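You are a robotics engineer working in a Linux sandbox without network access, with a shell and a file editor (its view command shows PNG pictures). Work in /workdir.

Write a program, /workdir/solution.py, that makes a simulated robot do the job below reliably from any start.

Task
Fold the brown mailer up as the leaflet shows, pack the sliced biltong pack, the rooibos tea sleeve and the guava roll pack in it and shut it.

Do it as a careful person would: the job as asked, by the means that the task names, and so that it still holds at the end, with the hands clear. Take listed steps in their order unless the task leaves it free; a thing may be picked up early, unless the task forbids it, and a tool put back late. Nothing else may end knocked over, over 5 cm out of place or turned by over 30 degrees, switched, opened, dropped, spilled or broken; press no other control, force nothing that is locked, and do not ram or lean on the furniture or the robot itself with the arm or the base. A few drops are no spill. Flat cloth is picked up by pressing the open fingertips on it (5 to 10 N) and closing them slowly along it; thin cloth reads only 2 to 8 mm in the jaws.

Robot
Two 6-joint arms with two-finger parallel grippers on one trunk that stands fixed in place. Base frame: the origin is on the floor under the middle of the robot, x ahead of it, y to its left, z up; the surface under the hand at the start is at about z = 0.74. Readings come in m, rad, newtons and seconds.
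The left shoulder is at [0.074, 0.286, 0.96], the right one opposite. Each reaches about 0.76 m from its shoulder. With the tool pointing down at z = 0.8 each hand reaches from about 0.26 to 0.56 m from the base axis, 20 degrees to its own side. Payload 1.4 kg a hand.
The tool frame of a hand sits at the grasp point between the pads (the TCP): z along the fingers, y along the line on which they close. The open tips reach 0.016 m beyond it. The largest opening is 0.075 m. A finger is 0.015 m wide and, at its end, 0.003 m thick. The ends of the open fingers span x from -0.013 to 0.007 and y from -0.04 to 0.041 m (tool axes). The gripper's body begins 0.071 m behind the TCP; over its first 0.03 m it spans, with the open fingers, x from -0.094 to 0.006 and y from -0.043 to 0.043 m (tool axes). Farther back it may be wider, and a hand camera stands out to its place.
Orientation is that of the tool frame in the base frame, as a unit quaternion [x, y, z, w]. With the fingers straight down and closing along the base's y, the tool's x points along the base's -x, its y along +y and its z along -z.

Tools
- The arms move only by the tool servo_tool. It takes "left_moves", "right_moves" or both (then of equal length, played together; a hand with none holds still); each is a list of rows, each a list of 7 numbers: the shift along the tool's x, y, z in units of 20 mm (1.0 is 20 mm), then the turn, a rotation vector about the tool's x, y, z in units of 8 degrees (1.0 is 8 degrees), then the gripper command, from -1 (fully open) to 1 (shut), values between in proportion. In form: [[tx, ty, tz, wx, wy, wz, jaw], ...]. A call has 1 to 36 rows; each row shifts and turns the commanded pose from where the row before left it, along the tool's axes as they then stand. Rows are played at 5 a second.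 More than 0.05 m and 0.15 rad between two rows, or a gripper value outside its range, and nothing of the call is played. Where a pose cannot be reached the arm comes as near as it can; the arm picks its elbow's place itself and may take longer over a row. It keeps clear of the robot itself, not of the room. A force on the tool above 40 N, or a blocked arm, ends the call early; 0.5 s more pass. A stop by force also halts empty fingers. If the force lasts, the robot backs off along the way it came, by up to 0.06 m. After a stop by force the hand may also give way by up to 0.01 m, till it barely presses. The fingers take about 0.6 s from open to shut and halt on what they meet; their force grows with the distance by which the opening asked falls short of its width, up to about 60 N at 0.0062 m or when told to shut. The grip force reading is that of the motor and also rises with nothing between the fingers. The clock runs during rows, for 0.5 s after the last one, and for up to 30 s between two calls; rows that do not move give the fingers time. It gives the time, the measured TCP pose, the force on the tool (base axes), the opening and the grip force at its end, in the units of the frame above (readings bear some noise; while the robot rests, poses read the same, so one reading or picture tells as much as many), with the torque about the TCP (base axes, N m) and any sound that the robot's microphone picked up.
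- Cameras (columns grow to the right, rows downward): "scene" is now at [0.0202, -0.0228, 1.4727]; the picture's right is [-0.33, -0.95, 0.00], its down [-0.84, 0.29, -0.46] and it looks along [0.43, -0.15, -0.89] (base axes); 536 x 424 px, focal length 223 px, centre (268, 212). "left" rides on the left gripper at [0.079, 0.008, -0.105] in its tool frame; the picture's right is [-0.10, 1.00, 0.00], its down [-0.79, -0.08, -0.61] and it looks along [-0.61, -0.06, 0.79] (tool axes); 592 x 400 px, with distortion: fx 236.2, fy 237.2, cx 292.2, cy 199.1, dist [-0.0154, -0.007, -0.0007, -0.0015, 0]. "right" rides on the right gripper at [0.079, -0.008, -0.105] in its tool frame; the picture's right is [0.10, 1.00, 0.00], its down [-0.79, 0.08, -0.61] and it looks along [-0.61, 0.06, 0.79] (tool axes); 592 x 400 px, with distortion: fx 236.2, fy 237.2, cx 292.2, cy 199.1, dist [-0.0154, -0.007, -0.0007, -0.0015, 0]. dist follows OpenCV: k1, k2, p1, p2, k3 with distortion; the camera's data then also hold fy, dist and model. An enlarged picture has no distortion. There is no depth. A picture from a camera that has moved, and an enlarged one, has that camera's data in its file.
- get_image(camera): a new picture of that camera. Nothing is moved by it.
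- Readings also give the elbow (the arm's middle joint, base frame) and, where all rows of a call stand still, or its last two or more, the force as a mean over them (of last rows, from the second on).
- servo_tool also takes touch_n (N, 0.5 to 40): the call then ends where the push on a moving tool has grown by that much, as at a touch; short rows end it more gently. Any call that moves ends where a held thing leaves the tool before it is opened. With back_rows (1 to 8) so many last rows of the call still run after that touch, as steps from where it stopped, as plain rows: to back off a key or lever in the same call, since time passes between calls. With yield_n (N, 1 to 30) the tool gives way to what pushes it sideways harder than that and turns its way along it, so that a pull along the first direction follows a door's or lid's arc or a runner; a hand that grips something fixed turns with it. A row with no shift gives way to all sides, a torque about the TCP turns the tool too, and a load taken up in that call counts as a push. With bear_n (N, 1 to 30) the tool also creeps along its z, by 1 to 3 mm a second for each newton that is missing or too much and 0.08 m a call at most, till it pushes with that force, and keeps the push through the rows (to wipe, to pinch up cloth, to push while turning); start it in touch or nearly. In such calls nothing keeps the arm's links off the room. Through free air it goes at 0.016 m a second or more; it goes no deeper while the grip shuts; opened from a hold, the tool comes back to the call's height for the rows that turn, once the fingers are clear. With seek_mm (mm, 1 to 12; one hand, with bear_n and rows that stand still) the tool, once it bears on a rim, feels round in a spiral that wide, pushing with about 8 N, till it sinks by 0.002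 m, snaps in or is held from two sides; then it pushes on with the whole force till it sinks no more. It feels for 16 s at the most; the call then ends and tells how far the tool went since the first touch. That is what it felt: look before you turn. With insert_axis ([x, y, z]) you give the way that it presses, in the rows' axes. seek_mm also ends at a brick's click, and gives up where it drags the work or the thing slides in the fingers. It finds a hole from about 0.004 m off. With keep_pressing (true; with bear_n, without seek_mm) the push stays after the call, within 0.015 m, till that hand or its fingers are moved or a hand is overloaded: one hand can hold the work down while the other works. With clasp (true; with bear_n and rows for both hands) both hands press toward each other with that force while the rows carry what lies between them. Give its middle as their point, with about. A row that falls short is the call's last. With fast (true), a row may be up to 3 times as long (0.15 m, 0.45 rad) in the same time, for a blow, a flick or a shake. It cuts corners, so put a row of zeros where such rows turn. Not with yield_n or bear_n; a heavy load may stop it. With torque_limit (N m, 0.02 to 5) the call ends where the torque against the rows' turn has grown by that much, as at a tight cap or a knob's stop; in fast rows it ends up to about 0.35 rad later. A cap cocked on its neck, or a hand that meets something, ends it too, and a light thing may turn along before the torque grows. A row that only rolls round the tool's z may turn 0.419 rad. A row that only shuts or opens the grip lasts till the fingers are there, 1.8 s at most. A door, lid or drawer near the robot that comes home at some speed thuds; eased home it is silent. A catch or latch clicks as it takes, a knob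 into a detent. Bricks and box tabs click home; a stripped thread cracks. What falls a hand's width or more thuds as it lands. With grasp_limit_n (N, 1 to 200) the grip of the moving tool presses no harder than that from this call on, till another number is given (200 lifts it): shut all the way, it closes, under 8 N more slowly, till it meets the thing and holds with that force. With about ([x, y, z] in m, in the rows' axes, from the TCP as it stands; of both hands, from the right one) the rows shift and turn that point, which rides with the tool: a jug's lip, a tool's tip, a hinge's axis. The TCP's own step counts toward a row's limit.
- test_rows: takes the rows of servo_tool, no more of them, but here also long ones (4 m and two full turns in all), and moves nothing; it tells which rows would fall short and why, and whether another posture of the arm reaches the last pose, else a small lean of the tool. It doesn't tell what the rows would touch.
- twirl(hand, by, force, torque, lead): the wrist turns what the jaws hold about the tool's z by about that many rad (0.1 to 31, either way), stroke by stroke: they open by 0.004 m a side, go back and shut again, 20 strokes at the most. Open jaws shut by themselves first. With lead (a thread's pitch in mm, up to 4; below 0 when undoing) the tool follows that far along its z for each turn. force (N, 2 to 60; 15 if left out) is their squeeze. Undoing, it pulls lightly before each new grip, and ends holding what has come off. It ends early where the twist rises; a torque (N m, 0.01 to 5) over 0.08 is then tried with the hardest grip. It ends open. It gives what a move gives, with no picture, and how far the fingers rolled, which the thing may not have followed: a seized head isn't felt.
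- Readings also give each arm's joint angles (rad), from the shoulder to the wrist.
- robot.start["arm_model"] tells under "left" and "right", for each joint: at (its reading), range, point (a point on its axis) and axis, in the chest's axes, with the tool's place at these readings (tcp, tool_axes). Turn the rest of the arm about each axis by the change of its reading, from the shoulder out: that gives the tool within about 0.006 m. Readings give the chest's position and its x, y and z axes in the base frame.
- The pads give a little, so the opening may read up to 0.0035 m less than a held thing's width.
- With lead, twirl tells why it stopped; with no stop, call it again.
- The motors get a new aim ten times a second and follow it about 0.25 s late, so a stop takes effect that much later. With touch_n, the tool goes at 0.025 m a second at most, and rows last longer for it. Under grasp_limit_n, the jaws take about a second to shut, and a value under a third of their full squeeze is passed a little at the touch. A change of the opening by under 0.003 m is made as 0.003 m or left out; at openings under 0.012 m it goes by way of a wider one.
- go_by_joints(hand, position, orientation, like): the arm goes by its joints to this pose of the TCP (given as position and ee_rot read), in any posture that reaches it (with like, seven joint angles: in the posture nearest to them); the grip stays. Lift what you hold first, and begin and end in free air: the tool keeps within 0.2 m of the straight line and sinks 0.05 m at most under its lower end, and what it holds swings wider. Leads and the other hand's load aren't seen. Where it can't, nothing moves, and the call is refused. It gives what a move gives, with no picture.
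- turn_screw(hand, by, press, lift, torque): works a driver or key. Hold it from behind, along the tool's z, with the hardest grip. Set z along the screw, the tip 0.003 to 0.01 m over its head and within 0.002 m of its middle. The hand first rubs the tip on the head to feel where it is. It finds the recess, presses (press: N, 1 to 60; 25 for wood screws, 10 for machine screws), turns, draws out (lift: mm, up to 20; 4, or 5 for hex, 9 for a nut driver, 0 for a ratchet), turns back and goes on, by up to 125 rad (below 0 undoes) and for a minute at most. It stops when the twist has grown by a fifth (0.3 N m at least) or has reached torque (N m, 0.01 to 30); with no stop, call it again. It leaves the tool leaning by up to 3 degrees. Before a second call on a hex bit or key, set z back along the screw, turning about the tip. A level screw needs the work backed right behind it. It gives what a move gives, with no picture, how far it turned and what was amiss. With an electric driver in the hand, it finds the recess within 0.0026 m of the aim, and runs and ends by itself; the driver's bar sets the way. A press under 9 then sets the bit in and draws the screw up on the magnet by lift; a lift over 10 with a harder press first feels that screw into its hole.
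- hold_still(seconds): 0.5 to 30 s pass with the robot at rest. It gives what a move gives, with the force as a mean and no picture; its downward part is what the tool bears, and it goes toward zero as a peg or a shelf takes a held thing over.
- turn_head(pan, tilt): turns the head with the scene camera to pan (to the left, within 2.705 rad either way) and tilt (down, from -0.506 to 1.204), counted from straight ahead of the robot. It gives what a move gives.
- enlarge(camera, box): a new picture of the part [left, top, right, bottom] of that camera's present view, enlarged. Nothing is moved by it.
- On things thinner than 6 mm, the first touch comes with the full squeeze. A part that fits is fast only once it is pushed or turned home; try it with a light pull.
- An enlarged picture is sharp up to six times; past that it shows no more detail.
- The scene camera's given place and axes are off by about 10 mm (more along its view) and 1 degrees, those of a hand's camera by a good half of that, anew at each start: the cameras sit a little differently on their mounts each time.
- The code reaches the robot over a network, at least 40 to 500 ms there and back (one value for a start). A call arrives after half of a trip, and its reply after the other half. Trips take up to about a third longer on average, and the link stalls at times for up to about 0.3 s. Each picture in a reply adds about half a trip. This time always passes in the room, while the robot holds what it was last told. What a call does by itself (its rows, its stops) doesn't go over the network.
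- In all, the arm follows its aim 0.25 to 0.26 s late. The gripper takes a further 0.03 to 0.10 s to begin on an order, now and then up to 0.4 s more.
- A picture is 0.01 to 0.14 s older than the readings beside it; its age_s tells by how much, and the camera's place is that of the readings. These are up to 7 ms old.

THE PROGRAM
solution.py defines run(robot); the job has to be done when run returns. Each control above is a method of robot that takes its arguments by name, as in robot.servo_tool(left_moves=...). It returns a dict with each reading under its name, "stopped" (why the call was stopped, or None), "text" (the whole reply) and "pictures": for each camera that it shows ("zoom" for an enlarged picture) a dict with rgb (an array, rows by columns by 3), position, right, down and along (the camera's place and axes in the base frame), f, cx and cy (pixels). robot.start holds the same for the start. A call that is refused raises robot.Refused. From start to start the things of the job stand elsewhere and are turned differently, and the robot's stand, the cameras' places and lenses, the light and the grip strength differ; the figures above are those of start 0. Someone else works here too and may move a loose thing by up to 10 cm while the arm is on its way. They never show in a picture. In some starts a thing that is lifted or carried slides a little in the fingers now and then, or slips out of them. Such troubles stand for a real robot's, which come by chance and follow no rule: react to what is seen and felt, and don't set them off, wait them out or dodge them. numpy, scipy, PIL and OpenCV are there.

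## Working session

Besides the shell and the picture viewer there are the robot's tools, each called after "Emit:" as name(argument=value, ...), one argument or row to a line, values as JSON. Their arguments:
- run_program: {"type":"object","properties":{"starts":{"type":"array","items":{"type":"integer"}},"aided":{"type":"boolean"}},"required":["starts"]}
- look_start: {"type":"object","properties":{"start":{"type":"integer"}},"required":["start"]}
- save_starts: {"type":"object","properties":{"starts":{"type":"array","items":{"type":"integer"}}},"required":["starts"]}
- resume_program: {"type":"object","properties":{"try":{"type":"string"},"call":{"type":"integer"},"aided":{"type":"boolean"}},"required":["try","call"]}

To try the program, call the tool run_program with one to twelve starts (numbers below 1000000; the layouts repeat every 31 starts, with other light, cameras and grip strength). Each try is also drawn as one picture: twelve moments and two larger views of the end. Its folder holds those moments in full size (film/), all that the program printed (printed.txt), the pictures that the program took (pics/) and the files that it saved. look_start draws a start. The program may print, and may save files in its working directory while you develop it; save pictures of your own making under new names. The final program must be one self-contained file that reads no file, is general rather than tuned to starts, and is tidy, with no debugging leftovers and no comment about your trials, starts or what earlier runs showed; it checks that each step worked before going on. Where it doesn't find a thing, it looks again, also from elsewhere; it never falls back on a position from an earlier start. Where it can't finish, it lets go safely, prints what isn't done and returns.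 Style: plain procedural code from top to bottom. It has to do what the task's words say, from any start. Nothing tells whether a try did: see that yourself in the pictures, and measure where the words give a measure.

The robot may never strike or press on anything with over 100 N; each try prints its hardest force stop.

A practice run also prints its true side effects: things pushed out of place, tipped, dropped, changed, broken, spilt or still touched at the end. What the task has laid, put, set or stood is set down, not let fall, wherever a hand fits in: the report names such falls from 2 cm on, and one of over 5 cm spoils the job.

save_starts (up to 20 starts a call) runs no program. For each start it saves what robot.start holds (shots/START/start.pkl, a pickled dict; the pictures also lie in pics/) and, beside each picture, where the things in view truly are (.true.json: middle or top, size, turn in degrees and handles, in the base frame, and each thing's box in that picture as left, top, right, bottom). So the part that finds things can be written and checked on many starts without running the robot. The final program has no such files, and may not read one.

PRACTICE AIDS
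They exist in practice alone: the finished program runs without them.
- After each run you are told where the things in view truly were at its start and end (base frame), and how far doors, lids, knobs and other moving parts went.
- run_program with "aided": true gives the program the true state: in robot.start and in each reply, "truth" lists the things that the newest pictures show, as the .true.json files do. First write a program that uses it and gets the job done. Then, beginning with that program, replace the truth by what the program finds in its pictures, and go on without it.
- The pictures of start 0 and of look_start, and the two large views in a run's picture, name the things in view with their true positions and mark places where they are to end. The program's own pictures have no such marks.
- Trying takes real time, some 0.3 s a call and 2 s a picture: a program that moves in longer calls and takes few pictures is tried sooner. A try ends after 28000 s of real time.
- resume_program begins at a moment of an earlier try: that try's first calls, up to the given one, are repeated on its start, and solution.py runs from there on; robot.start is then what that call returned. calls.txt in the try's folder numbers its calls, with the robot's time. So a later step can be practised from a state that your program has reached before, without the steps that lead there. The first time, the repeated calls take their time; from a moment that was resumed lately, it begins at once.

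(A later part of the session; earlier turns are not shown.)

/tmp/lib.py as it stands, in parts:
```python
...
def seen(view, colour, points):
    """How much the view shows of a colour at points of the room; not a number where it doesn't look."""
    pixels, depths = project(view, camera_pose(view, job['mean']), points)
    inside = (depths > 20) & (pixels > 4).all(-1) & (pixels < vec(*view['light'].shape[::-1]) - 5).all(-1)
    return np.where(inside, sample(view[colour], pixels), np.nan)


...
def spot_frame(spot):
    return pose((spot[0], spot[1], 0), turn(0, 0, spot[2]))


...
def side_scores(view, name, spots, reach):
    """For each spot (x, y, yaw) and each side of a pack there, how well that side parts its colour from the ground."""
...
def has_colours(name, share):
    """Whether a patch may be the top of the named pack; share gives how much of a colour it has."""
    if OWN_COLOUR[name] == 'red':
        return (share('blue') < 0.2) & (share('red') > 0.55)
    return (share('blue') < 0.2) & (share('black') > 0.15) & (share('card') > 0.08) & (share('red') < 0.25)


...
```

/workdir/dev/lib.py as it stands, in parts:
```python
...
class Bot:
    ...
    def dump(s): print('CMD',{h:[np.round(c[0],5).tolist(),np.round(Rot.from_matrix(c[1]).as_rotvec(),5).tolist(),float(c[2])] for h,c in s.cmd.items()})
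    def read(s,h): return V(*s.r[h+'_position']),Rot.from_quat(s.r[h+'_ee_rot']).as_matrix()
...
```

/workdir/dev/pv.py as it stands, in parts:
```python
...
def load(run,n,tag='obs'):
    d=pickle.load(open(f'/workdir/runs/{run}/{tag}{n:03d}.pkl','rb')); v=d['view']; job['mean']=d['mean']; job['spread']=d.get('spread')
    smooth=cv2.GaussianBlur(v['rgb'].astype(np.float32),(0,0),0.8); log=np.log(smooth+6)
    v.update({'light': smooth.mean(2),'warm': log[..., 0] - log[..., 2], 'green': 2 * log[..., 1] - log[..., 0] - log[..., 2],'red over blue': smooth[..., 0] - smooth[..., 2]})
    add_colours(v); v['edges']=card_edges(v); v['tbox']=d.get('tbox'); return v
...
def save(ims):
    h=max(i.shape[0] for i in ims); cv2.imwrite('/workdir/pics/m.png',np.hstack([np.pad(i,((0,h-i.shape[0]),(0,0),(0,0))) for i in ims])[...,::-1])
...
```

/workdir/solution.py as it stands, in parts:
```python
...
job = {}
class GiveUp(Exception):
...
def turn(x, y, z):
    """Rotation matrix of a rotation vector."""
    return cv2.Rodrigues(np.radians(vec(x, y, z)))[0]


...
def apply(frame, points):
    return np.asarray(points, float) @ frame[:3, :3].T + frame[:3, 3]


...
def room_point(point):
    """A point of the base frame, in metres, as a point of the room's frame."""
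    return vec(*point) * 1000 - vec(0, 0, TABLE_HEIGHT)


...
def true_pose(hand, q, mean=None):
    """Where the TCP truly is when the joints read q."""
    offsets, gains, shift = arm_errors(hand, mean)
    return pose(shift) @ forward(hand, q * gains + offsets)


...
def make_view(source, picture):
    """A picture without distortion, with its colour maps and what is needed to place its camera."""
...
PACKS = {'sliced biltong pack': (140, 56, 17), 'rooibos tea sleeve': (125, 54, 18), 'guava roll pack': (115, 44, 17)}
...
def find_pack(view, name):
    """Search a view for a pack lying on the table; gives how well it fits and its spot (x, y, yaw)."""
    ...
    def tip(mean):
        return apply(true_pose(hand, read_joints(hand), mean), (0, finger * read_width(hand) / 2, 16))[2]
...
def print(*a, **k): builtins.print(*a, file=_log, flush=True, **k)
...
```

Emit:
resume_program(
  try="098_start29",
  call=202,
  aided=true,
)

```text
start 29: the program ran to its end; ended at 460 s after 16 calls; force stops 0; side effects: none; picture: runs/099_start29/film.png
truly, at the start (base frame, m): brown mailer middle [0.405, -0.014, 0.741], turned -89.0 degrees; sliced biltong pack middle [0.619, 0.365, 0.748], turned -82.0 degrees; brown mailer inside top [0.409, -0.014, 0.743], turned -89.0 degrees; rooibos tea sleeve middle [0.627, -0.298, 0.749], turned 152.0 degrees; guava roll pack middle [0.371, -0.407, 0.748], turned -63.0 degrees; brown mailer left front ear middle [0.306, 0.111, 0.741], turned to -0.0 degrees (shut 90.0, open 0.0); brown mailer left outer wall middle [0.402, 0.126, 0.741], turned to 0.0 degrees (shut 90.0, open 0.0); brown mailer left wall top middle [0.401, 0.165, 0.741], turned to 0.0 degrees (shut 90.0, open 0.0); brown mailer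 right front ear middle [0.312, -0.144, 0.741], turned to -0.0 degrees (shut 90.0, open 0.0); brown mailer front wall middle [0.308, -0.017, 0.741], turned to 0.0 degrees (shut 90.0, open 0.0); brown mailer left inner wall middle [0.4, 0.205, 0.741], turned to 0.0 degrees (shut 90.0, open 0.0); brown mailer right outer wall middle [0.409, -0.154, 0.741], turned to -0.0 degrees (shut 90.0, open 0.0); brown mailer right wall top middle [0.41, -0.194, 0.741], turned to 0.0 degrees (shut 90.0, open 0.0); brown mailer left back ear middle [0.499, 0.116, 0.741], turned to 0.0 degrees (shut 90.0, open 0.0); brown mailer right inner wall middle [0.411, -0.233, 0.741], turned to 0.0 degrees (shut 90.0, open 0.0); brown mailer back wall middle [0.504, -0.012, 0.741], turned to -0.0 degrees (shut 90.0, open 0.0)
truly, at the end (base frame, m): brown mailer middle [0.403, 0.001, 0.741], turned -89.0 degrees; sliced biltong pack middle [0.412, -0.005, 0.751], turned 90.0 degrees; brown mailer inside top [0.407, 0.001, 0.743], turned -89.0 degrees; rooibos tea sleeve middle [0.516, -0.371, 0.749], turned 151.0 degrees; guava roll pack middle [0.371, -0.407, 0.748], turned -63.0 degrees; brown mailer left lid wing middle [0.466, 0.121, 0.875], turned to -1.1 degrees (shut 90.0, open 0.0); brown mailer left wall top middle [0.402, 0.101, 0.814], turned to 90.4 degrees (shut 90.0, open 0.0); brown mailer left inner wall middle [0.402, 0.098, 0.778], turned to 89.0 degrees (shut 90.0, open 0.0); brown mailer right lid wing middle [0.468, -0.118, 0.875], turned to 0.0 degrees (shut 90.0, open 0.0); brown mailer right back ear middle [0.438, -0.099, 0.777], turned to 89.6 degrees (shut 90.0, open 0.0); brown mailer right wall top middle [0.404, -0.099, 0.814], turned to 92.9 degrees (shut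 90.0, open 0.0); brown mailer right outer wall middle [0.404, -0.102, 0.778], turned to 89.6 degrees (shut 90.0, open 0.0); brown mailer right inner wall middle [0.404, -0.095, 0.778], turned to 86.5 degrees (shut 90.0, open 0.0); brown mailer right front ear middle [0.37, -0.099, 0.777], turned to 89.6 degrees (shut 90.0, open 0.0); brown mailer lid middle [0.467, 0.002, 0.874], turned to -0.8 degrees (shut 90.0, open 0.0); brown mailer front wall middle [0.341, 0.001, 0.778], turned to 89.7 degrees (shut 90.0, open 0.0)
truly, parts that move: brown mailer left front ear turns from 90 (shut) to 0 (open) degrees: -0 at the start, -78.2 to 172.1 on the way, 89.6 at the end; brown mailer left outer wall turns from 90 (shut) to 0 (open) degrees: 0 at the start, 0 to 90.3 on the way, 89.6 at the end; brown mailer left wall top turns from 90 (shut) to 0 (open) degrees: 0 at the start, -0.1 to 98.4 on the way, 90.4 at the end; brown mailer right front ear turns from 90 (shut) to 0 (open) degrees: -0 at the start, -78.2 to 172 on the way, 89.6 at the end; brown mailer front wall turns from 90 (shut) to 0 (open) degrees: 0 at the start, 0 to 161.2 on the way, 89.7 at the end; brown mailer left inner wall turns from 90 (shut) to 0 (open) degrees: 0 at the start, -0.1 to 110.9 on the way, 89 at the end; brown mailer right outer wall turns from 90 (shut) to 0 (open) degrees: -0 at the start, -0.1 to 90.4 on the way, 89.6 at the end; brown mailer right wall top turns from 90 (shut) to 0 (open) degrees: 0 at the start, 0 to 98.5 on the way, 92.9 at the end
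```

Emit:
resume_program(
  try="098_start23",
  call=214,
  aided=true,
)

```text
start 23: the program ran to its end; ended at 471 s after 16 calls; force stops 0; side effects: none; picture: runs/100_start23/film.png
truly, at the start (base frame, m): brown mailer middle [0.38, -0.112, 0.741], turned -90.0 degrees; sliced biltong pack middle [0.539, 0.203, 0.748], turned 106.0 degrees; brown mailer inside top [0.384, -0.112, 0.743], turned -90.0 degrees; rooibos tea sleeve middle [0.356, -0.645, 0.749], turned 47.0 degrees; guava roll pack middle [0.221, -0.44, 0.748], turned -77.0 degrees; brown mailer right inner wall middle [0.379, -0.331, 0.741], turned to 0.0 degrees (shut 90.0, open 0.0); brown mailer right wall top middle [0.379, -0.291, 0.741], turned to 0.0 degrees (shut 90.0, open 0.0); brown mailer right outer wall middle [0.38, -0.252, 0.741], turned to -0.0 degrees (shut 90.0, open 0.0); brown mailer right front ear middle [0.283, -0.239, 0.741], turned to -0.0 degrees (shut 90.0, open 0.0); brown mailer right back ear middle [0.476, -0.24, 0.741], turned to 0.0 degrees (shut 90.0, open 0.0); brown mailer left inner wall middle [0.381, 0.108, 0.741], turned to 0.0 degrees (shut 90.0, open 0.0); brown mailer right lid wing middle [0.574, -0.232, 0.741], turned to 0.0 degrees (shut 90.0, open 0.0); brown mailer front wall middle [0.282, -0.111, 0.741], turned to 0.0 degrees (shut 90.0, open 0.0); brown mailer back wall middle [0.478, -0.112, 0.741], turned to -0.0 degrees (shut 90.0, open 0.0); brown mailer left wall top middle [0.381, 0.068, 0.741], turned to 0.0 degrees (shut 90.0, open 0.0); leaflet middle [0.668, -0.516, 0.873], turned -104.0 degrees
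truly, at the end (base frame, m): brown mailer middle [0.407, 0.007, 0.741], turned -89.0 degrees; sliced biltong pack middle [0.415, 0.006, 0.751], turned 90.0 degrees; brown mailer inside top [0.411, 0.007, 0.743], turned -89.0 degrees; rooibos tea sleeve middle [0.353, -0.518, 0.749], turned 48.0 degrees; guava roll pack middle [0.278, -0.422, 0.748], turned -77.0 degrees; brown mailer left lid wing middle [0.468, 0.128, 0.875], turned to -1.4 degrees (shut 90.0, open 0.0); brown mailer left wall top middle [0.405, 0.107, 0.814], turned to 93.7 degrees (shut 90.0, open 0.0); brown mailer left outer wall middle [0.405, 0.11, 0.778], turned to 89.6 degrees (shut 90.0, open 0.0); brown mailer left front ear middle [0.371, 0.106, 0.777], turned to 89.6 degrees (shut 90.0, open 0.0); brown mailer left inner wall middle [0.405, 0.103, 0.778], turned to 85.8 degrees (shut 90.0, open 0.0); brown mailer lid middle [0.471, 0.008, 0.874], turned to -0.7 degrees (shut 90.0, open 0.0); leaflet middle [0.668, -0.516, 0.873], turned -104.0 degrees; brown mailer front wall middle [0.346, 0.005, 0.778], turned to 89.8 degrees (shut 90.0, open 0.0); brown mailer tuck flap middle [0.473, 0.008, 0.967], turned to 0.0 degrees (shut 90.0, open 0.0); brown mailer back wall middle [0.469, 0.008, 0.778], turned to 89.5 degrees (shut 90.0, open 0.0); brown mailer right wall top middle [0.41, -0.094, 0.815], turned to 86.7 degrees (shut 90.0, open 0.0)
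truly, parts that move: brown mailer right inner wall turns from 90 (shut) to 0 (open) degrees: 0 at the start, 0 to 110.8 on the way, 92.7 at the end; brown mailer right wall top turns from 90 (shut) to 0 (open) degrees: 0 at the start, 0 to 98.8 on the way, 86.7 at the end; brown mailer right outer wall turns from 90 (shut) to 0 (open) degrees: -0 at the start, -0 to 90.3 on the way, 89.6 at the end; brown mailer right front ear turns from 90 (shut) to 0 (open) degrees: -0 at the start, -77.2 to 172 on the way, 89.6 at the end; brown mailer right back ear turns from 90 (shut) to 0 (open) degrees: 0 at the start, 0 to 172 on the way, 89.5 at the end; brown mailer left inner wall turns from 90 (shut) to 0 (open) degrees: 0 at the start, 0 to 110 on the way, 85.8 at the end; brown mailer right lid wing turns from 90 (shut) to 0 (open) degrees: 0 at the start, 0 to 0.1 on the way, 0 at the end; brown mailer front wall turns from 90 (shut) to 0 (open) degrees: 0 at the start, 0 to 160.9 on the way, 89.8 at the end
```

```bash
cd /workdir && for r in 099_start29 100_start23; do grep -a -A22 "in box" runs/$r/log.txt | cut -c1-330; ls runs/$r/pics | tail -2; done; python - <<'E'
from PIL import Image; import glob, numpy as np
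ims=[Image.open(sorted(glob.glob(f'/workdir/runs/{r}/pics/*.png'))[-1]).convert('RGB') for r in ('099_start29','100_start23')]
Image.fromarray(np.hstack([np.array(i) for i in ims])).save('/workdir/pics/m.png')
E
```

```text
  in box sliced  0.71
   mv[216] l sent-read [ 0.7  1.7 -0.6  0.3 -0.4  0.1] dq [ 0.3 -0.7  0.8 -0.3 -0.  -0.4] q [ -2.9   7.8 120.   41.2  -6.8 -85.6] F [-1.4, -0.1, -0.3]
   mv[217] r sent-read [-6.8  1.7  8.   0.4  0.2  0.4] dq [-0.2 -1.6  2.  -0.3 -0.   0.1] q [ -8.2  57.   57.8  64.6  -2.8 -20.5] F [-4.9, 0.1, 0.8]
clock: 460.0
left_position: [0.3857, 0.309, 0.8786]
left_ee_rot: [0.699, 0.706, 0.017, 0.109]
left_contact_force: [-0.1, -0.9, -0.5]
left_moment: [-0.02, -0.04, -0.02]
left_width: 0.0738
left_gripper_force: 0.1
left_joint angles: [0.044, 0.122, 0.0, 2.108, 0.726, 1.45, -1.504]
left_elbow: [0.1119, 0.2981, 1.2221]
right_position: [0.5022, -0.3577, 0.8191]
right_ee_rot: [0.248, 0.968, -0.024, 0.008]
right_contact_force: [-4.9, 0.1, 0.8]
right_moment: [0.06, 0.01, 0.01]
right_width: 0.0749
right_gripper_force: 0.0
right_joint angles: [-0.145, 0.965, 0.0, 1.045, 1.121, 1.62, 0.354]
right_elbow: [0.2939, -0.334, 1.11]
right joints allow a turn about the tool's z of: [1.745, -2.443]
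chest position: [-0.0, 0.0001, 0.9601]
chest axes: [[1.0, 0.0, 0.0], [0.0, 1.0, 0.0], [0.0, 0.0, 1.0]]
256_zoom.json
256_zoom.png
  in box sliced  0.8
   mv[228] l sent-read [ 3.4  0.5 -0.7  0.3 -0.   0.1] dq [ 0.1  0.1 -0.2  0.2 -0.  -0.2] q [  0.7   8.6 119.4  42.  -12.1 -85.3] F [2.8, -0.8, 0.3]
   mv[229] r sent-read [11.8 11.1  2.6  2.8 -5.5 -1.1] dq [-0.3 -1.3  2.8 -3.6  6.  -1. ] q [-38.9  27.9 107.   43.1  10.   90.8] F [-2.1, 1.6, -0.3]
clock: 470.4
left_position: [0.3884, 0.3127, 0.8748]
left_ee_rot: [0.674, 0.726, -0.019, 0.134]
left_contact_force: [1.7, -0.6, 0.6]
left_moment: [0.01, 0.02, 0.02]
left_width: 0.0738
left_gripper_force: 0.0
left_joint angles: [-0.014, 0.152, 0.0, 2.082, 0.737, 1.36, -1.494]
left_elbow: [0.1199, 0.301, 1.221]
right_position: [0.3475, -0.5296, 0.8147]
right_ee_rot: [-0.428, 0.892, 0.028, 0.14]
right_contact_force: [-2.1, 1.6, -0.3]
right_moment: [0.0, 0.0, -0.02]
right_width: 0.075
right_gripper_force: 0.0
right_joint angles: [-0.682, 0.464, 0.0, 1.916, 0.689, 1.292, -1.567]
right_elbow: [0.167, -0.3872, 1.1961]
right joints allow a turn about the tool's z of: [3.84, -0.349]
chest position: [0.0001, -0.0, 0.96]
chest axes: [[1.0, 0.0, 0.0], [0.0, 1.0, 0.0], [0.0, 0.0, 1.0]]
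269_zoom.json
269_zoom.png
```

View /workdir/pics/m.png

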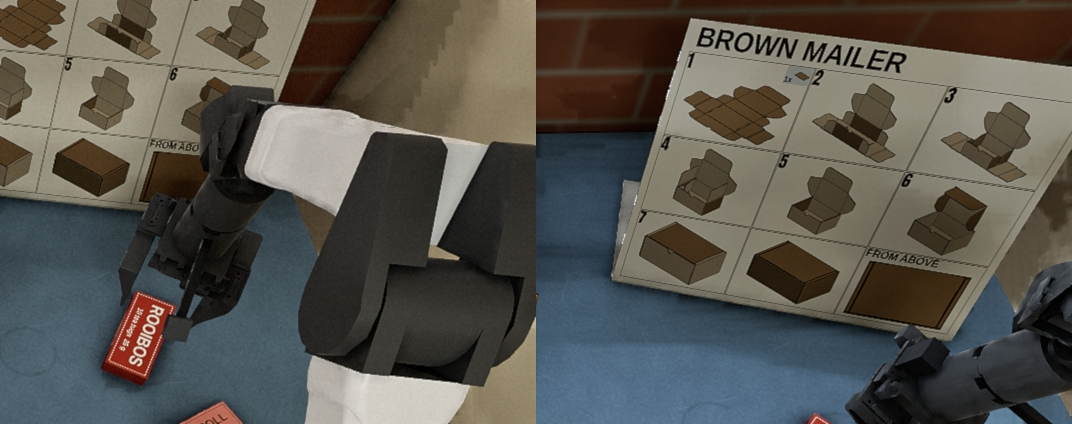

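```bash
cd /workdir && sed -n 185,243p src/a_base.py; sed -n 1,25p src/d_setup.py; grep -n "def settle" -A14 src/*.py
```

```text
def outlines(box):
    """The corners of each panel in the room."""
    return [apply(frame, [(x, y, 0) for x, y in PANELS[name][3]]) for name, frame in panel_frames(box).items()]


# ---------------------------------------------------------------- what is believed
# One Kalman filter holds the arms' and cameras' errors, the box's place and its creases' angles.
# An arm has six joint offsets, a shift, its camera's shift and turn, and a gain for sag.

PART = {'left': slice(0, 16), 'right': slice(16, 32), 'scene': slice(32, 38), 'box': slice(38, 57)}
MIDDLE_POSTURE = vec(0, 35, 105, 30, 0, 0)


def first_belief():
    arm = [2.5] * 6 + [12] * 3 + [5] * 3 + [0.6] * 3 + [0.4]
    job['mean'] = np.zeros(57)
    job['mean'][[15, 31]] = -0.6
    job['spread'] = np.diag(vec(*arm, *arm, 8, 8, 12, 1, 1, 1, 300, 300, 180, *[0.05] * 16) ** 2)


def the_box():
    return dict(zip(BOX_KEYS, job['mean'][PART['box']]))


def expect(changes, doubt):
    """Set what is believed of the box after it was handled, and how doubtful that is."""
    for key, value in changes.items():
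        i = PART['box'].start + BOX_KEYS.index(key)
        job['mean'][i] = value
        job['spread'][i, :] = job['spread'][:, i] = 0
        job['spread'][i, i] = doubt ** 2


def may_have_slid(shift, angle):
    i = PART['box'].start
    job['spread'][i:i + 3, i:i + 3] += np.diag(vec(shift, shift, angle) ** 2)


def arm_errors(hand, mean=None):
    """An arm's joint offsets, joint gains and shift."""
    errors = (job['mean'] if mean is None else mean)[PART[hand]]
    middle = MIDDLE_POSTURE + vec(40 * SIDE[hand], 0, 0, 0, 0, 0)
    gains = vec(1, 1, 1, 1, 1, 0) * np.radians(errors[15])
    shift = errors[6:9] + (forward(hand, middle) - forward(hand, middle + errors[:6]))[:3, 3]
    return errors[:6] - gains * middle, 1 + gains, shift


def true_pose(hand, q, mean=None):
    """Where the TCP truly is when the joints read q."""
    offsets, gains, shift = arm_errors(hand, mean)
    return pose(shift) @ forward(hand, q * gains + offsets)


def joints_for(hand, frame):
    """The joint readings at which the TCP truly has this pose, and the room left to the nearest limit."""
    offsets, gains, shift = arm_errors(hand)
    q, room = inverse(hand, pose(-shift) @ frame)
    q = (q - offsets) / gains
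    return q, min(room, (q - JOINT_LOW).min(), (JOINT_HIGH - q).min())


# ---------------------------------------------------------------- getting ready

def own_side(hand, x, y, z, lean_x=0, lean_in=0, camera=180, width=0):
    """A waypoint in the room, given as for the left hand and mirrored for the right one."""
    s = -SIDE[hand]
    return aim((x, s * y, z), (lean_x, -s * lean_in), s * camera, width)


def eased(waypoint, back=0.0, up=0.0, width=None):
    """A waypoint without its push, drawn back along the fingers and raised."""
    frame = pose((0, 0, up)) @ waypoint[0] @ pose((0, 0, -back))
    return frame, waypoint[1] if width is None else float(width), NO_PUSH


def here(hand):
    return true_pose(hand, job[hand]['q']), job[hand]['width'], NO_PUSH


def above(waypoint, height):
    return eased(waypoint, up=max(0, height - apply(waypoint[0], (0, 0, 16))[2]))


def go_to(targets, height=60):
src/e_fold.py:39:def settle(hand, waypoint):
src/e_fold.py-40-    """Go to a waypoint and, if the hand comes to rest off it, aim beyond it; gives what was aimed at."""
src/e_fold.py-41-    aimed = waypoint
src/e_fold.py-42-    move({hand: [aimed]}, 100)
src/e_fold.py-43-    for _ in range(2):
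src/e_fold.py-44-        miss = change_of(hand_pose(hand), waypoint[0])
src/e_fold.py-45-        if not 3 < np.linalg.norm(miss[:3]) < 15:
src/e_fold.py-46-            break
src/e_fold.py-47-        D('   settle', miss)
src/e_fold.py-48-        aimed = (nudged(aimed[0], 0.7 * miss),) + aimed[1:]
src/e_fold.py-49-        move({hand: [aimed]}, 100)
src/e_fold.py-50-    return aimed
src/e_fold.py-51-
src/e_fold.py-52-
src/e_fold.py-53-def holds_card(hand, layers=1):
```

```bash
cd /workdir && cat > /tmp/v3.py <<'E'
import pickle, sys, glob, numpy as np
from multiprocessing import Pool
src=open('/workdir/solution.py').read().split('# ======== development harness')[0]
exec(src); D=lambda *a,**k:0
np.set_printoptions(precision=1,suppress=True,linewidth=200)
def remake(v):
    pic={'rgb':v['rgb'],'f':v['lens'][0,0],'fy':v['lens'][1,1],'cx':v['lens'][0,2]+.5,'cy':v['lens'][1,2]+.5,'position':(0,0,0),'right':(1,0,0),'down':(0,1,0),'along':(0,0,1)}
    w=make_view('scene',pic); w.update(v); return w
def one(f):
    d=pickle.load(open(f,'rb')); job['mean']=d['mean']; v=remake(d['view'])
    P=true_pose(v['source'],v['q']); tip=apply(P,(0,0,16))
    ts=[t for t in d['truth'] or [] if t['name'] in PACKS]
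    if not ts: return
    t=min(ts,key=lambda t:np.linalg.norm(room_point(t['centre'])[:2]-tip[:2]))
    s,sp=find_pack(v,t['name']); c=room_point(t['centre'])
    if np.linalg.norm(c[:2]-tip[:2])>80: return
    e=None if sp is None else turn(0,0,-v['q'][0])[:2,:2]@(sp[:2]-c[:2])
    return f[5:],v['source'][0],t['name'][:3],round(float(s),2),e,v['q'],v['q'][1:4].sum()-90, turn(0,0,-v['q'][0])@P[:3,2]*57.3
fs=[f for f in sorted(glob.glob('runs/088*/pk*.pkl')+glob.glob('runs/09[38]*/pk*.pkl')) if int(f[-7:-4])>150]
R=[r for r in Pool(8).map(one,fs) if r]
for r in sorted(R,key=lambda r:abs(r[5][5])): print(r[0][:21].ljust(21),*r[1:4],r[4],'roll %.0f yaw %.0f wrist %.0f'%(r[5][5],r[5][4],r[6]),r[7][:2])
E
python /tmp/v3.py
```

```text
098_start30/pk253.pkl r gua 0.96 [-6.9 -4.3] roll 0 yaw -2 wrist 81 [ 9.7 -0. ]
088_start9/pk216.pkl  r roo 0.96 [-4.   9.1] roll 2 yaw -1 wrist 79 [10.2  1. ]
093_start14/pk224.pkl r roo 0.92 [2.3 5.8] roll 2 yaw -1 wrist 82 [9.9 0.6]
088_start11/pk218.pkl r roo 0.91 [0.7 6.7] roll 6 yaw 1 wrist 79 [9.8 1.3]
088_start11/pk204.pkl l sli 0.92 [-6.7  0. ] roll -6 yaw -2 wrist 78 [ 9.9 -0.5]
098_start4/pk230.pkl  r roo 0.92 [-7.9 11. ] roll 6 yaw 1 wrist 77 [9.3 1.4]
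088_start7/pk233.pkl  r roo 0.0 None roll -7 yaw 0 wrist 79 [10.  -1.2]
098_start26/pk213.pkl l sli 1.0 [-16.    3.7] roll -7 yaw 0 wrist 81 [ 9.9 -1.5]
093_start12/pk273.pkl l sli 0.86 [-6.1 -3.4] roll 8 yaw -1 wrist 80 [10.   1.1]
088_start7/pk240.pkl  r roo 0.92 [-3.8  3.8] roll -8 yaw 0 wrist 79 [ 9.9 -0.9]
098_start26/pk232.pkl r roo 0.96 [-10.6   8.9] roll 9 yaw -0 wrist 60 [25.3 -0. ]
088_start28/pk207.pkl r roo 0.92 [-9.8  6.9] roll 9 yaw 5 wrist 63 [25.1  1.1]
088_start7/pk201.pkl  l sli 0.99 [-4.8 -0.9] roll -10 yaw -4 wrist 77 [10.  -1.9]
098_start26/pk227.pkl r roo 0.95 [-11.7   8.6] roll 10 yaw -0 wrist 58 [26.9  0.1]
093_start16/pk268.pkl r gua 0.94 [-2.1 -1.8] roll -11 yaw -0 wrist 79 [ 9.3 -2. ]
088_start28/pk212.pkl r roo 0.93 [-9.   9.5] roll 12 yaw 5 wrist 65 [23.2  1.1]
088_start2/pk251.pkl  r gua 0.98 [-9.3  6.3] roll -13 yaw -3 wrist 81 [ 9.7 -2.2]
093_start18/pk225.pkl r roo 0.93 [ 0.1 16.9] roll 15 yaw 2 wrist 75 [10.   3.3]
093_start18/pk239.pkl r gua 0.94 [-4.2 13.2] roll 15 yaw 2 wrist 76 [9.3 3.3]
088_start13/pk214.pkl r roo 0.75 [3.3 8.6] roll 16 yaw 3 wrist 83 [9.1 3.1]
093_start15/pk213.pkl l sli 1.0 [-7.6 -7.8] roll -17 yaw 1 wrist 60 [25.8  0.6]
088_start9/pk200.pkl  l sli 1.0 [-4.9  1.1] roll 17 yaw 4 wrist 80 [9.5 3.3]
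093_start16/pk240.pkl l sli 1.0 [-7.2  0.3] roll 17 yaw 4 wrist 82 [9.6 3.3]
098_start4/pk216.pkl  l sli 1.0 [-11.9   7.8] roll 17 yaw 3 wrist 79 [9.7 3.2]
093_start15/pk208.pkl l sli 1.0 [-9.2 -9.1] roll -17 yaw 1 wrist 58 [27.3  0.2]
093_start16/pk254.pkl r roo 0.99 [-4.4  2. ] roll 18 yaw 5 wrist 79 [9.3 3. ]
093_start19/pk197.pkl l sli 1.0 [ 0.4 -8.6] roll 18 yaw 2 wrist 84 [9.4 3.1]
088_start28/pk193.pkl l sli 1.0 [-0.6 -0.1] roll -18 yaw -4 wrist 78 [ 9.9 -3.5]
093_start12/pk287.pkl r roo 0.96 [-6. -1.] roll -20 yaw -4 wrist 86 [ 9.2 -3.1]
098_start29/pk239.pkl r roo 0.72 [-28.5  -5.8] roll -20 yaw -3 wrist 90 [ 8.8 -3.5]
098_start29/pk218.pkl r roo 0.0 None roll -20 yaw -3 wrist 89 [ 9.4 -3.5]
098_start29/pk232.pkl r roo 0.0 None roll -20 yaw -3 wrist 90 [ 8.6 -3.4]
098_start29/pk225.pkl r roo 0.0 None roll -21 yaw -3 wrist 90 [ 8.6 -3.6]
098_start27/pk243.pkl r roo 1.0 [-11.9   4.8] roll -23 yaw -5 wrist 79 [ 9.2 -4. ]
088_start9/pk230.pkl  r gua 1.0 [-3.6  4.8] roll -26 yaw -6 wrist 80 [ 9.1 -3.7]
098_start27/pk229.pkl l sli 1.0 [-0.4 -0. ] roll 27 yaw 4 wrist 86 [8.5 4.2]
093_start17/pk212.pkl r roo 1.0 [0.9 7.7] roll -27 yaw -5 wrist 81 [ 8.7 -4.6]
098_start21/pk229.pkl r roo 0.91 [-4.2 -2.8] roll 27 yaw 7 wrist 81 [8.2 5.2]
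093_start12/pk301.pkl r gua 0.96 [-2.4 -4.2] roll -28 yaw -6 wrist 86 [ 9.  -4.3]
088_start11/pk232.pkl r gua 0.92 [3.6 0.7] roll -28 yaw -5 wrist 81 [ 8.7 -4.5]
093_start20/pk233.pkl r gua 0.93 [-17.    4.4] roll 29 yaw 5 wrist 78 [8.6 5.4]
098_start5/pk262.pkl  r gua 0.96 [-4.5 -3.6] roll -30 yaw -5 wrist 81 [ 8.2 -5.3]
098_start25/pk211.pkl l sli 1.0 [-2.2 -4.4] roll -33 yaw -7 wrist 79 [ 8.5 -5.4]
088_start13/pk229.pkl r gua 0.96 [5.2 4.1] roll -38 yaw -6 wrist 84 [ 8.2 -5.9]
098_start26/pk248.pkl r gua 0.99 [-9.9  3.4] roll 40 yaw 7 wrist 79 [7.3 6.5]
098_start27/pk257.pkl r gua 0.95 [-10.7   3. ] roll -45 yaw -8 wrist 81 [ 6.9 -7.3]
093_start19/pk211.pkl r roo 1.0 [-4.5 -0.3] roll 49 yaw 9 wrist 84 [6.3 7.8]
098_start5/pk234.pkl  l sli 1.0 [-4.8 -7.7] roll -49 yaw -8 wrist 84 [ 6.4 -7.5]
098_start5/pk248.pkl  r roo 0.97 [-4.8 -0.8] roll 51 yaw 8 wrist 83 [6.4 7.6]
098_start6/pk249.pkl  r roo 0.92 [0.6 2.2] roll 54 yaw 6 wrist 82 [6.2 7.7]
088_start28/pk228.pkl r gua 0.97 [-8.9  6.1] roll -54 yaw -4 wrist 84 [ 5.8 -8.1]
098_start25/pk225.pkl r roo 0.97 [-5.8  2.1] roll 54 yaw 11 wrist 83 [5.9 8. ]
098_start24/pk242.pkl r gua 0.91 [-12.4  -7.3] roll -55 yaw -6 wrist 81 [ 5.4 -7.7]
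098_start4/pk351.pkl  r roo 0.61 [-7.9  6.6] roll 56 yaw 10 wrist 81 [ 5.2 10.2]
093_start15/pk215.pkl l sli 0.99 [-5.6 -6.5] roll 58 yaw 9 wrist 82 [4.9 8.7]
088_start7/pk254.pkl  r gua 0.95 [-3.2  2.2] roll -58 yaw -7 wrist 84 [ 5.  -8.3]
098_start4/pk307.pkl  r roo 0.55 [-10.1  12. ] roll 60 yaw 9 wrist 82 [3.9 9. ]
098_start24/pk207.pkl l sli 0.99 [-7.6  6.6] roll 61 yaw 6 wrist 84 [5.6 8.3]
098_start24/pk228.pkl r roo 0.97 [-15.7  -1.1] roll -61 yaw -7 wrist 82 [ 5.1 -8.6]
098_start24/pk221.pkl r roo 0.0 None roll -61 yaw -7 wrist 82 [ 5.1 -8.7]
098_start26/pk234.pkl r roo 0.97 [-9.   7.3] roll 61 yaw 9 wrist 82 [4.7 8.6]
093_start18/pk211.pkl l sli 1.0 [-1.   9.7] roll -61 yaw -8 wrist 85 [ 5.3 -8.2]
088_start0/pk240.pkl  r roo 0.93 [ 2.2 -8.8] roll -62 yaw -10 wrist 86 [ 5.  -8.4]
098_start21/pk215.pkl l sli 1.0 [-13.7  -0. ] roll -62 yaw -11 wrist 86 [ 4.7 -8.7]
093_start14/pk238.pkl r gua 0.97 [0.5 5.9] roll 62 yaw 7 wrist 88 [4.1 9. ]
098_start4/pk244.pkl  r gua 0.94 [-9.4  9.1] roll 69 yaw 10 wrist 83 [3.1 9.5]
088_start28/pk214.pkl r roo 1.0 [-10.4   7.1] roll 70 yaw 14 wrist 86 [3.  9.5]
088_start0/pk254.pkl  r gua 0.99 [-6.5 -3.3] roll 70 yaw 8 wrist 88 [3.  9.4]
098_start4/pk285.pkl  r gua 0.2 [-32.2 242.3] roll 71 yaw 11 wrist 82 [ 4.  10.9]
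093_start15/pk243.pkl r gua 1.0 [-3.4 -1.2] roll 71 yaw 7 wrist 85 [3.1 9.5]
098_start21/pk243.pkl r gua 1.0 [-8.3 -1.2] roll 73 yaw 12 wrist 87 [1.8 9.7]
088_start2/pk223.pkl  l sli 0.97 [-6.  3.] roll 74 yaw 9 wrist 92 [2.1 9.5]
098_start30/pk225.pkl l sli 1.0 [ 1.  -5.2] roll -75 yaw -8 wrist 87 [ 2.6 -9.5]
098_start6/pk235.pkl  l sli 1.0 [-4.6 -4.8] roll -76 yaw -10 wrist 83 [ 1.7 -9.6]
093_start15/pk229.pkl r roo 1.0 [ 0.  -4.4] roll -77 yaw -13 wrist 86 [ 2.3 -9.9]
088_start0/pk226.pkl  l sli 1.0 [-9.6 -5.7] roll 78 yaw 9 wrist 85 [2.8 9.5]
093_start20/pk205.pkl l sli 1.0 [-6.5  1.3] roll 78 yaw 11 wrist 84 [2.3 9.5]
088_start13/pk200.pkl l sli 1.0 [-4.9  1.2] roll -80 yaw -8 wrist 92 [ 2.3 -9.7]
098_start30/pk239.pkl r roo 0.99 [-8.2 -0.6] roll -81 yaw -12 wrist 90 [ 0.8 -9.8]
098_start25/pk254.pkl r gua 0.95 [-2.4 -2.6] roll -83 yaw -7 wrist 89 [  0.9 -10. ]
093_start17/pk226.pkl r gua 1.0 [0.7 9.4] roll -83 yaw -11 wrist 89 [  1. -10.]
098_start29/pk204.pkl l sli 1.0 [ -4.  -10.7] roll 84 yaw 13 wrist 88 [ 1.2 10.1]
098_start6/pk263.pkl  r gua 1.0 [-0.5 -2.5] roll 84 yaw 8 wrist 87 [1.6 9.9]
093_start17/pk198.pkl l sli 1.0 [-5.6  3.6] roll -85 yaw -10 wrist 88 [ 1.  -9.9]
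093_start14/pk210.pkl l sli 1.0 [ 4.2 -4.1] roll -86 yaw -10 wrist 87 [ 0.9 -9.7]
098_start23/pk216.pkl l sli 0.65 [-11.1  -3. ] roll -87 yaw -12 wrist 90 [-0.3 -9.9]
093_start20/pk219.pkl r roo 0.97 [-15.3   6.7] roll -88 yaw -11 wrist 85 [ 0.9 -9.7]
098_start23/pk249.pkl r roo 0.97 [-10.   -6.1] roll 89 yaw 16 wrist 85 [ 2.9 15.7]
088_start2/pk237.pkl  r roo 0.96 [-9.   8.4] roll -89 yaw -11 wrist 91 [-0.1 -9.9]
098_start23/pk230.pkl r roo 0.99 [-10.9  -3.9] roll 90 yaw 16 wrist 85 [ 2.7 15.8]
098_start23/pk270.pkl r roo 0.99 [-10.6  -6.8] roll 90 yaw 16 wrist 85 [ 2.8 15.9]
088_start7/pk219.pkl  l sli 1.0 [-7.4  3.5] roll -90 yaw -12 wrist 88 [ -0.9 -10. ]
098_start23/pk291.pkl r roo 0.96 [-10.   -6.3] roll 91 yaw 16 wrist 86 [ 2.7 15.7]
098_start25/pk239.pkl r gua 0.95 [-4.5 -2.1] roll -92 yaw -7 wrist 90 [ -1.  -10.1]
093_start19/pk225.pkl r gua 0.89 [-2.  -4.1] roll -94 yaw -9 wrist 91 [ -0.8 -10.1]
```

```bash
cd /workdir && cat > /tmp/v4.py <<'E'
exec(open('/tmp/v3.py').read().split('def one')[0])
_ll=looks_like
def looks_like(view,name,spot):
    length, width, height = PACKS[name]
    top = apply(spot_frame(spot), [(x * length, y * width, height) for x in np.linspace(-0.4, 0.4, 33) for y in np.linspace(-0.33, 0.33, 11)])
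    sh={c:round(float(np.nan_to_num(seen(view,c,top)).mean()),2) for c in ('blue','red','black','card')}
    t=top[seen(view,'red',top)>.5]; r=seen(view,'redness',t)
    print('  ',spot,side_scores(view,name,spot[None],9)[0],sh,len(t) and (np.percentile(r,85)/np.percentile(r,45), -np.corrcoef(r,seen(view,'light',t))[0,1]),_ll(view,name,spot))
    return _ll(view,name,spot)
for f in ('098_start29/pk218','098_start29/pk239','098_start24/pk221','098_start24/pk228'):
    d=pickle.load(open('runs/'+f+'.pkl','rb')); job['mean']=d['mean']; v=remake(d['view']); print(f,[(t['centre'],t['yaw']) for t in d['truth'] if 'roo' in t['name']], job['mean'][16:32]); find_pack(v,'rooibos tea sleeve')
E
python /tmp/v4.py; python /tmp/v2.py roo runs/098_start24/pk221.pkl runs/098_start24/pk228.pkl
```

```text
098_start29/pk218 [([0.516, -0.371, 0.749], 151.0)] [ -0.2   0.2  -0.   -8.7  -0.9  -0.7 -15.1  14.4   7.4  -6.3  -5.8   1.    0.3   0.5   0.1  -0.8]
   [ 495.6 -372.   150.4] [1.  0.4 1.  1. ] {'blue': 0.0, 'red': 0.94, 'black': 0.0, 'card': 0.0} (np.float32(1.1097345), np.float64(0.966304994918405)) False
   [ 465.7 -355.1  150.8] [0.8 0.  0.8 0. ] {'blue': 0.07, 'red': 0.74, 'black': 0.0, 'card': 0.0} (np.float32(1.13347), np.float64(0.9038749982176154)) False
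098_start29/pk239 [([0.516, -0.371, 0.749], 151.0)] [ -0.2   0.2  -0.   -8.7  -0.9  -0.7 -15.1  14.4   7.4  -6.3  -5.8   1.    0.3   0.5   0.1  -0.8]
   [ 486.9 -372.6  150.3] [1.  0.9 1.  0.1] {'blue': 0.0, 'red': 0.95, 'black': 0.0, 'card': 0.0} (np.float32(1.1922605), np.float64(0.9494658255156788)) True
098_start24/pk221 [([0.443, -0.415, 0.749], 103.0)] [-0.2 -0.6  1.1  2.9 -1.5  0.5 -8.8 -9.2 -0.8  9.7 -4.3 -3.5  0.5 -0.1  0.  -0.6]
   [ 433.2 -413.   103.2] [1.  0.  1.  0.9] {'blue': 0.0, 'red': 0.91, 'black': 0.0, 'card': 0.0} (np.float32(1.1525197), np.float64(0.9476082910391002)) False
   [ 273.3 -522.5   82.9] [0.3 0.8 1.  0.8] {'blue': 0.0, 'red': 0.92, 'black': 0.0, 'card': 0.02} (np.float32(1.0347302), np.float64(-0.6190539552750822)) False
   [ 444.7 -460.2  104.8] [0.7 0.  0.8 0.2] {'blue': 0.23, 'red': 0.59, 'black': 0.14, 'card': 0.0} (np.float32(1.3129328), np.float64(0.8033114048136738)) False
098_start24/pk228 [([0.435, -0.411, 0.749], 103.0)] [-0.2 -0.6  1.1  2.9 -1.5  0.5 -8.8 -9.2 -0.8  9.7 -4.3 -3.5  0.5 -0.1  0.  -0.6]
   [ 419.7 -407.5  103.8] [0.9 1.  1.  1. ] {'blue': 0.0, 'red': 0.94, 'black': 0.0, 'card': 0.0} (np.float32(1.4609509), np.float64(0.9622004133180935)) True
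runs/098_start24/pk221.pkl q [-18.3  44.7  78.9  47.9  -7.4 -60.7] tip [ 484.2 -418.7   59.5] ([0.443, -0.415, 0.749], 103.0) (0, None)
runs/098_start24/pk228.pkl q [-17.   29.5 104.4  37.6  -7.2 -60.5] tip [ 415.1 -387.7   60. ] ([0.435, -0.411, 0.749], 103.0) (np.float64(0.9689894318580627), array([ 419.7, -407.5,  103.8]))
```

View /workdir/pics/m.png

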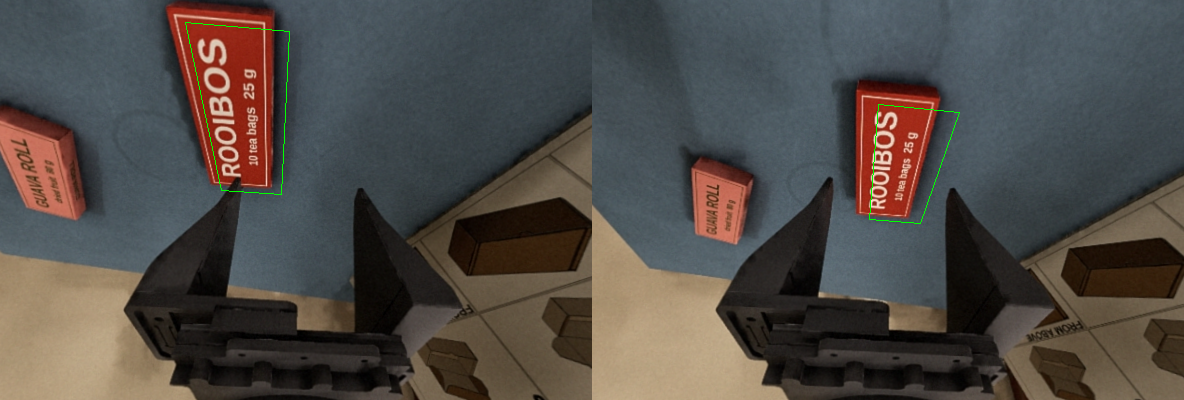

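```bash
cd /workdir && ls runs/*/pk*.pkl | wc -l; ls dev/*.py | tr '\n' ' '; cat > /tmp/v5.py <<'E'
exec(open('/tmp/v3.py').read().split('def one')[0])
_ll=looks_like
def one(f):
    try: d=pickle.load(open(f,'rb'))
    except Exception: return []
    if not d.get('truth'): return []
    job['mean']=d['mean']; v=remake(d['view']); out=[]
    ts={t['name']:room_point(t['centre']) for t in d['truth'] if t['name'] in PACKS}
    global looks_like
    def looks_like(view,name,spot):
        length, width, height = PACKS[name]
        top = apply(spot_frame(spot), [(x * length, y * width, height) for x in np.linspace(-0.4, 0.4, 33) for y in np.linspace(-0.33, 0.33, 11)])
        if not has_colours(name, lambda colour: np.nan_to_num(seen(view, colour, top)).mean()): return False
        sc=np.sort(side_scores(view, name, spot[None], 9)[0]) @ (0.25, 0.5, 0.25, 0)
        who=[n[:3] for n,c in ts.items() if np.linalg.norm(c[:2]-spot[:2])<45]
        t=top[seen(view,'red',top)>.5]; r=seen(view,'redness',t); P=lambda p:np.percentile(r,p)
        if sc>0.35: out.append((f,name[:3],who[0] if who else '?',sc,P(85)/P(45),P(85)/P(15),P(85)/P(5),-np.corrcoef(r,seen(view,'light',t))[0,1],P(85)))
        return False
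    for n in list(PACKS)[1:]: find_pack(v,n)
    return out
R=sum(Pool(8).map(one,sorted(glob.glob('runs/*/pk*.pkl'))),[])
pickle.dump(R,open('/tmp/R.pkl','wb'))
np.set_printoptions(precision=2)
for who in ('roo','gua','sli','?'):
    A=np.array([r[3:] for r in R if r[2]==who]); print(who,len(A))
    if len(A): print(np.percentile(A,(0,1,5,50,95,99,100),axis=0))
E
python /tmp/v5.py
```

```text
457
dev/L.py dev/a1.py dev/a2.py dev/a3.py dev/a4.py dev/a5.py dev/cal1.py dev/cal2.py dev/cal3.py dev/col.py dev/coll.py dev/dry.py dev/e1.py dev/e10.py dev/e11.py dev/e12.py dev/e2.py dev/e3.py dev/e4.py dev/e5.py dev/e6.py dev/e7.py dev/e8.py dev/e9.py dev/e_fold_bars.py dev/e_fold_v2.py dev/env.py dev/env2.py dev/f1.py dev/f2.py dev/full.py dev/g1.py dev/g2.py dev/g3.py dev/g4.py dev/g5.py dev/h1.py dev/h2.py dev/h3.py dev/h4.py dev/h5.py dev/h6.py dev/h7.py dev/h8.py dev/h9.py dev/harness.py dev/k1.py dev/k2.py dev/k3.py dev/k4.py dev/k5.py dev/k6.py dev/k7.py dev/k8.py dev/kin0.py dev/lay.py dev/lib.py dev/m1.py dev/mont.py dev/pk.py dev/pk2.py dev/pk3.py dev/pk4.py dev/pk5.py dev/pv.py dev/rect.py dev/sim.py dev/strip.py dev/sum.py dev/t1.py dev/top.py dev/vis.py roo 234
[[0.35 1.08 1.6  1.75 0.13 1.75]
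 [0.36 1.11 1.65 1.92 0.3  1.96]
 [0.38 1.19 1.8  2.17 0.73 2.04]
 [0.92 1.45 2.58 3.15 0.96 2.63]
 [1.   1.75 3.11 3.78 0.97 3.08]
 [1.   1.81 3.2  3.9  0.98 3.14]
 [1.   1.85 3.3  3.92 0.98 3.3 ]]
gua 335
[[ 0.36  1.02  1.05  1.07 -0.92  0.96]
 [ 0.39  1.02  1.05  1.07 -0.85  0.98]
 [ 0.45  1.03  1.06  1.1  -0.82  1.03]
 [ 0.79  1.05  1.13  1.19 -0.42  1.26]
 [ 0.99  1.16  1.26  1.4   0.58  1.62]
 [ 1.    1.23  1.33  1.47  0.74  1.8 ]
 [ 1.    1.23  1.4   1.59  0.78  1.81]]
sli 0
? 20
[[ 0.35  1.03  1.05  1.07 -0.19  1.42]
 [ 0.35  1.03  1.07  1.09 -0.19  1.42]
 [ 0.35  1.04  1.13  1.2  -0.18  1.42]
 [ 0.42  1.27  2.06  2.49  0.67  2.38]
 [ 0.73  1.8   2.99  3.26  0.87  3.02]
 [ 0.8   1.81  3.    3.31  0.9   3.11]
 [ 0.82  1.81  3.    3.32  0.91  3.14]]
```

```bash
cd /workdir && grep -a "free\|tops\|!\[" runs/098_start23/log.txt | sed 's/front=.*Rbe=9[0-9]//' | cut -c1-330; grep -a "mv\[" runs/100_start23/log.txt | head -3; tail -n 4 runs/100_start23/calls.txt | cut -c1-600
```

```text
  ![183] stopped in row 5 (right hand): the held thing left the tool; the commanded pose is now the measured one []
  ![189] None ['heard: click, click']
  ![201] stopped in row 8 (left hand): the held thing left the tool; the commanded pose is now the measured one []
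  ![206] None ['heard: click, click']
[210] tops (410,6,-89.0)  | l tip[-96.2 -31.3  72.2] e[-2.6 -4.6 -3.7] F[-0.3 -0.6 17.9] w0.0 | r tip[102.3 -32.5  76.2] e[ 0.8 -4.6  0.2] F[ 1.2 -0.6  9. ] w0.0
[211] free (410,6,-89.0)  | l tip[-266.   -54.3  128.3] e[ 0.2 -1.1 -1.7] F[ 0.8 -2.1 -0.8] w0.0 | r tip[265.6 -50.4 142.6] e[-7.4  5.4 12.5] F[-0.5 -3.1 -0.5] w0.0
   mv[215] l sent-read [-0.8 -0.6  3.9  0.5 -0.2  0.1] dq [-0.  -0.4  0.6 -0.1  0.   0. ] q [ 20.4  55.1  60.2  65.1 -12.3 -86.8] F [-5.2, -1.5, -1.1]
   mv[217] l sent-read [ 2.5  3.5  8.2  0.5 -0.8 -0.1] dq [ 0.1 -0.3  0.3 -0.1 -0.2 -0. ] q [ 19.1  59.8  65.2  55.2 -12.3 -85.9] F [1.5, 0.4, 1.4]
   mv[218] l sent-read [ 2.4  3.6  8.1  0.5 -0.8 -0.1] dq [ 0.1 -0.3  0.3 -0.1 -0.2 -0.1] q [ 19.1  59.8  65.2  55.2 -12.3 -85.9] F [-0.7, 0.0, 2.5]
227 465.4 s get_image
228 468.2 s servo_tool
229 470.4 s servo_tool
230 470.5 s enlarge
```

```bash
cd /workdir && for f in runs/09[38]_start*/log.txt; do echo -n "${f:5:11} "; grep -a "\] free" $f | head -1 | grep -a -o " e\[[^]]*\]" | tr '\n' ' '; grep -a "held thing" $f | grep -a -o "^ *!\[[0-9]*\] stopped in row [0-9]* ([lr]" | sed 's/stopped in row//' | tr -d '\n'; echo; done; sed -n 199,207p runs/098_start23/calls.txt
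```

```text
093_start12  e[ 3.1  0.2 -0.4]  e[-0.1 -0.8 -1.2]   ![213]  7 (r  ![245]  10 (l  ![248]  5 (l  ![254]  12 (l  ![257]  1 (l  ![261]  2 (l  ![354]  6 (r
093_start14  e[ 0.9 -2.5 -0.9]  e[-2.3 -1.9 -1.5]   ![183]  12 (r  ![186]  1 (r
093_start15  e[ 0.4 -1.7 -1.1]  e[-1.2 -1.5 -1.6]   ![178]  7 (r
093_start16  e[ 1.  -1.1 -0.8]  e[-1.1 -1.6 -1.2]   ![221]  8 (l  ![321]  9 (r  ![324]  5 (r  ![327]  5 (r  ![333]  5 (r
093_start17  e[ 0.7 -1.7 -0.6]  e[-2.6 -0.4 -0.2]   ![279]  5 (r
093_start18  e[ 0.7 -0.2 -0.8]  e[ 0.2 -0.9 -0.9]   ![178]  8 (r  ![292]  5 (r
093_start19  e[-0.2 -2.1 -1.1]  e[-0.4 -0.5 -0.5]   ![168]  11 (r
093_start20  e[ 1.4 -1.4 -1.7]  e[-2.1 -0.5 -0.1]   ![287]  5 (r
098_start21  e[-0.2 -2.1 -0.8]  e[-0.9 -0.2 -1. ]   ![182]  5 (r  ![187]  8 (r
098_start23  e[ 0.2 -1.1 -1.7]  e[-7.4  5.4 12.5]   ![183]  5 (r  ![201]  8 (l
098_start24  e[ 1.7 -0.1 -0.4]  e[-1.2 -1.2 -0.6]   ![178]  12 (r  ![194]  3 (l
098_start25  e[ 2.1 -1.4  0.8]  e[ 0.2 -1.9 -0.1]   ![197]  8 (l  ![244]  6 (r  ![306]  5 (r
098_start26  e[ 0.1 -1.8 -1.4]  e[-0.7 -1.7 -0.8]   ![188]  7 (r  ![301]  5 (r
098_start27  e[ 0.9 -0.8 -1.8]  e[-1.3 -2.3 -1.2]   ![197]  5 (r  ![216]  7 (l  ![309]  9 (r
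098_start29  e[ 0.8  0.1 -1.1]  e[ 0.7 -0.1 -0.1]   ![172]  5 (r  ![178]  8 (r
098_start30  e[ 0.1 -2.5 -1.5]  e[-1.1 -0.4 -1.5]   ![194]  5 (r  ![210]  5 (l  ![308]  5 (r
098_start4/  e[-0.2 -2.1 -1.6]  e[-0.6 -1.9 -1.8]   ![187]  5 (r
098_start5/  e[ 0.9 -1.6 -0.9]  e[-0.6 -2.  -1.3]   ![198]  5 (r  ![203]  8 (r
098_start6/  e[ 0.3 -0.6 -1.4]  e[-0.3 -2.6 -0.4]   ![199]  5 (r  ![205]  8 (r
199 415.0 s servo_tool
200 417.0 s servo_tool
201 419.7 s servo_tool
202 420.8 s go_by_joints
203 422.1 s go_by_joints
204 423.4 s servo_tool
205 424.5 s go_by_joints
206 427.5 s servo_tool
207 428.3 s go_by_joints
```

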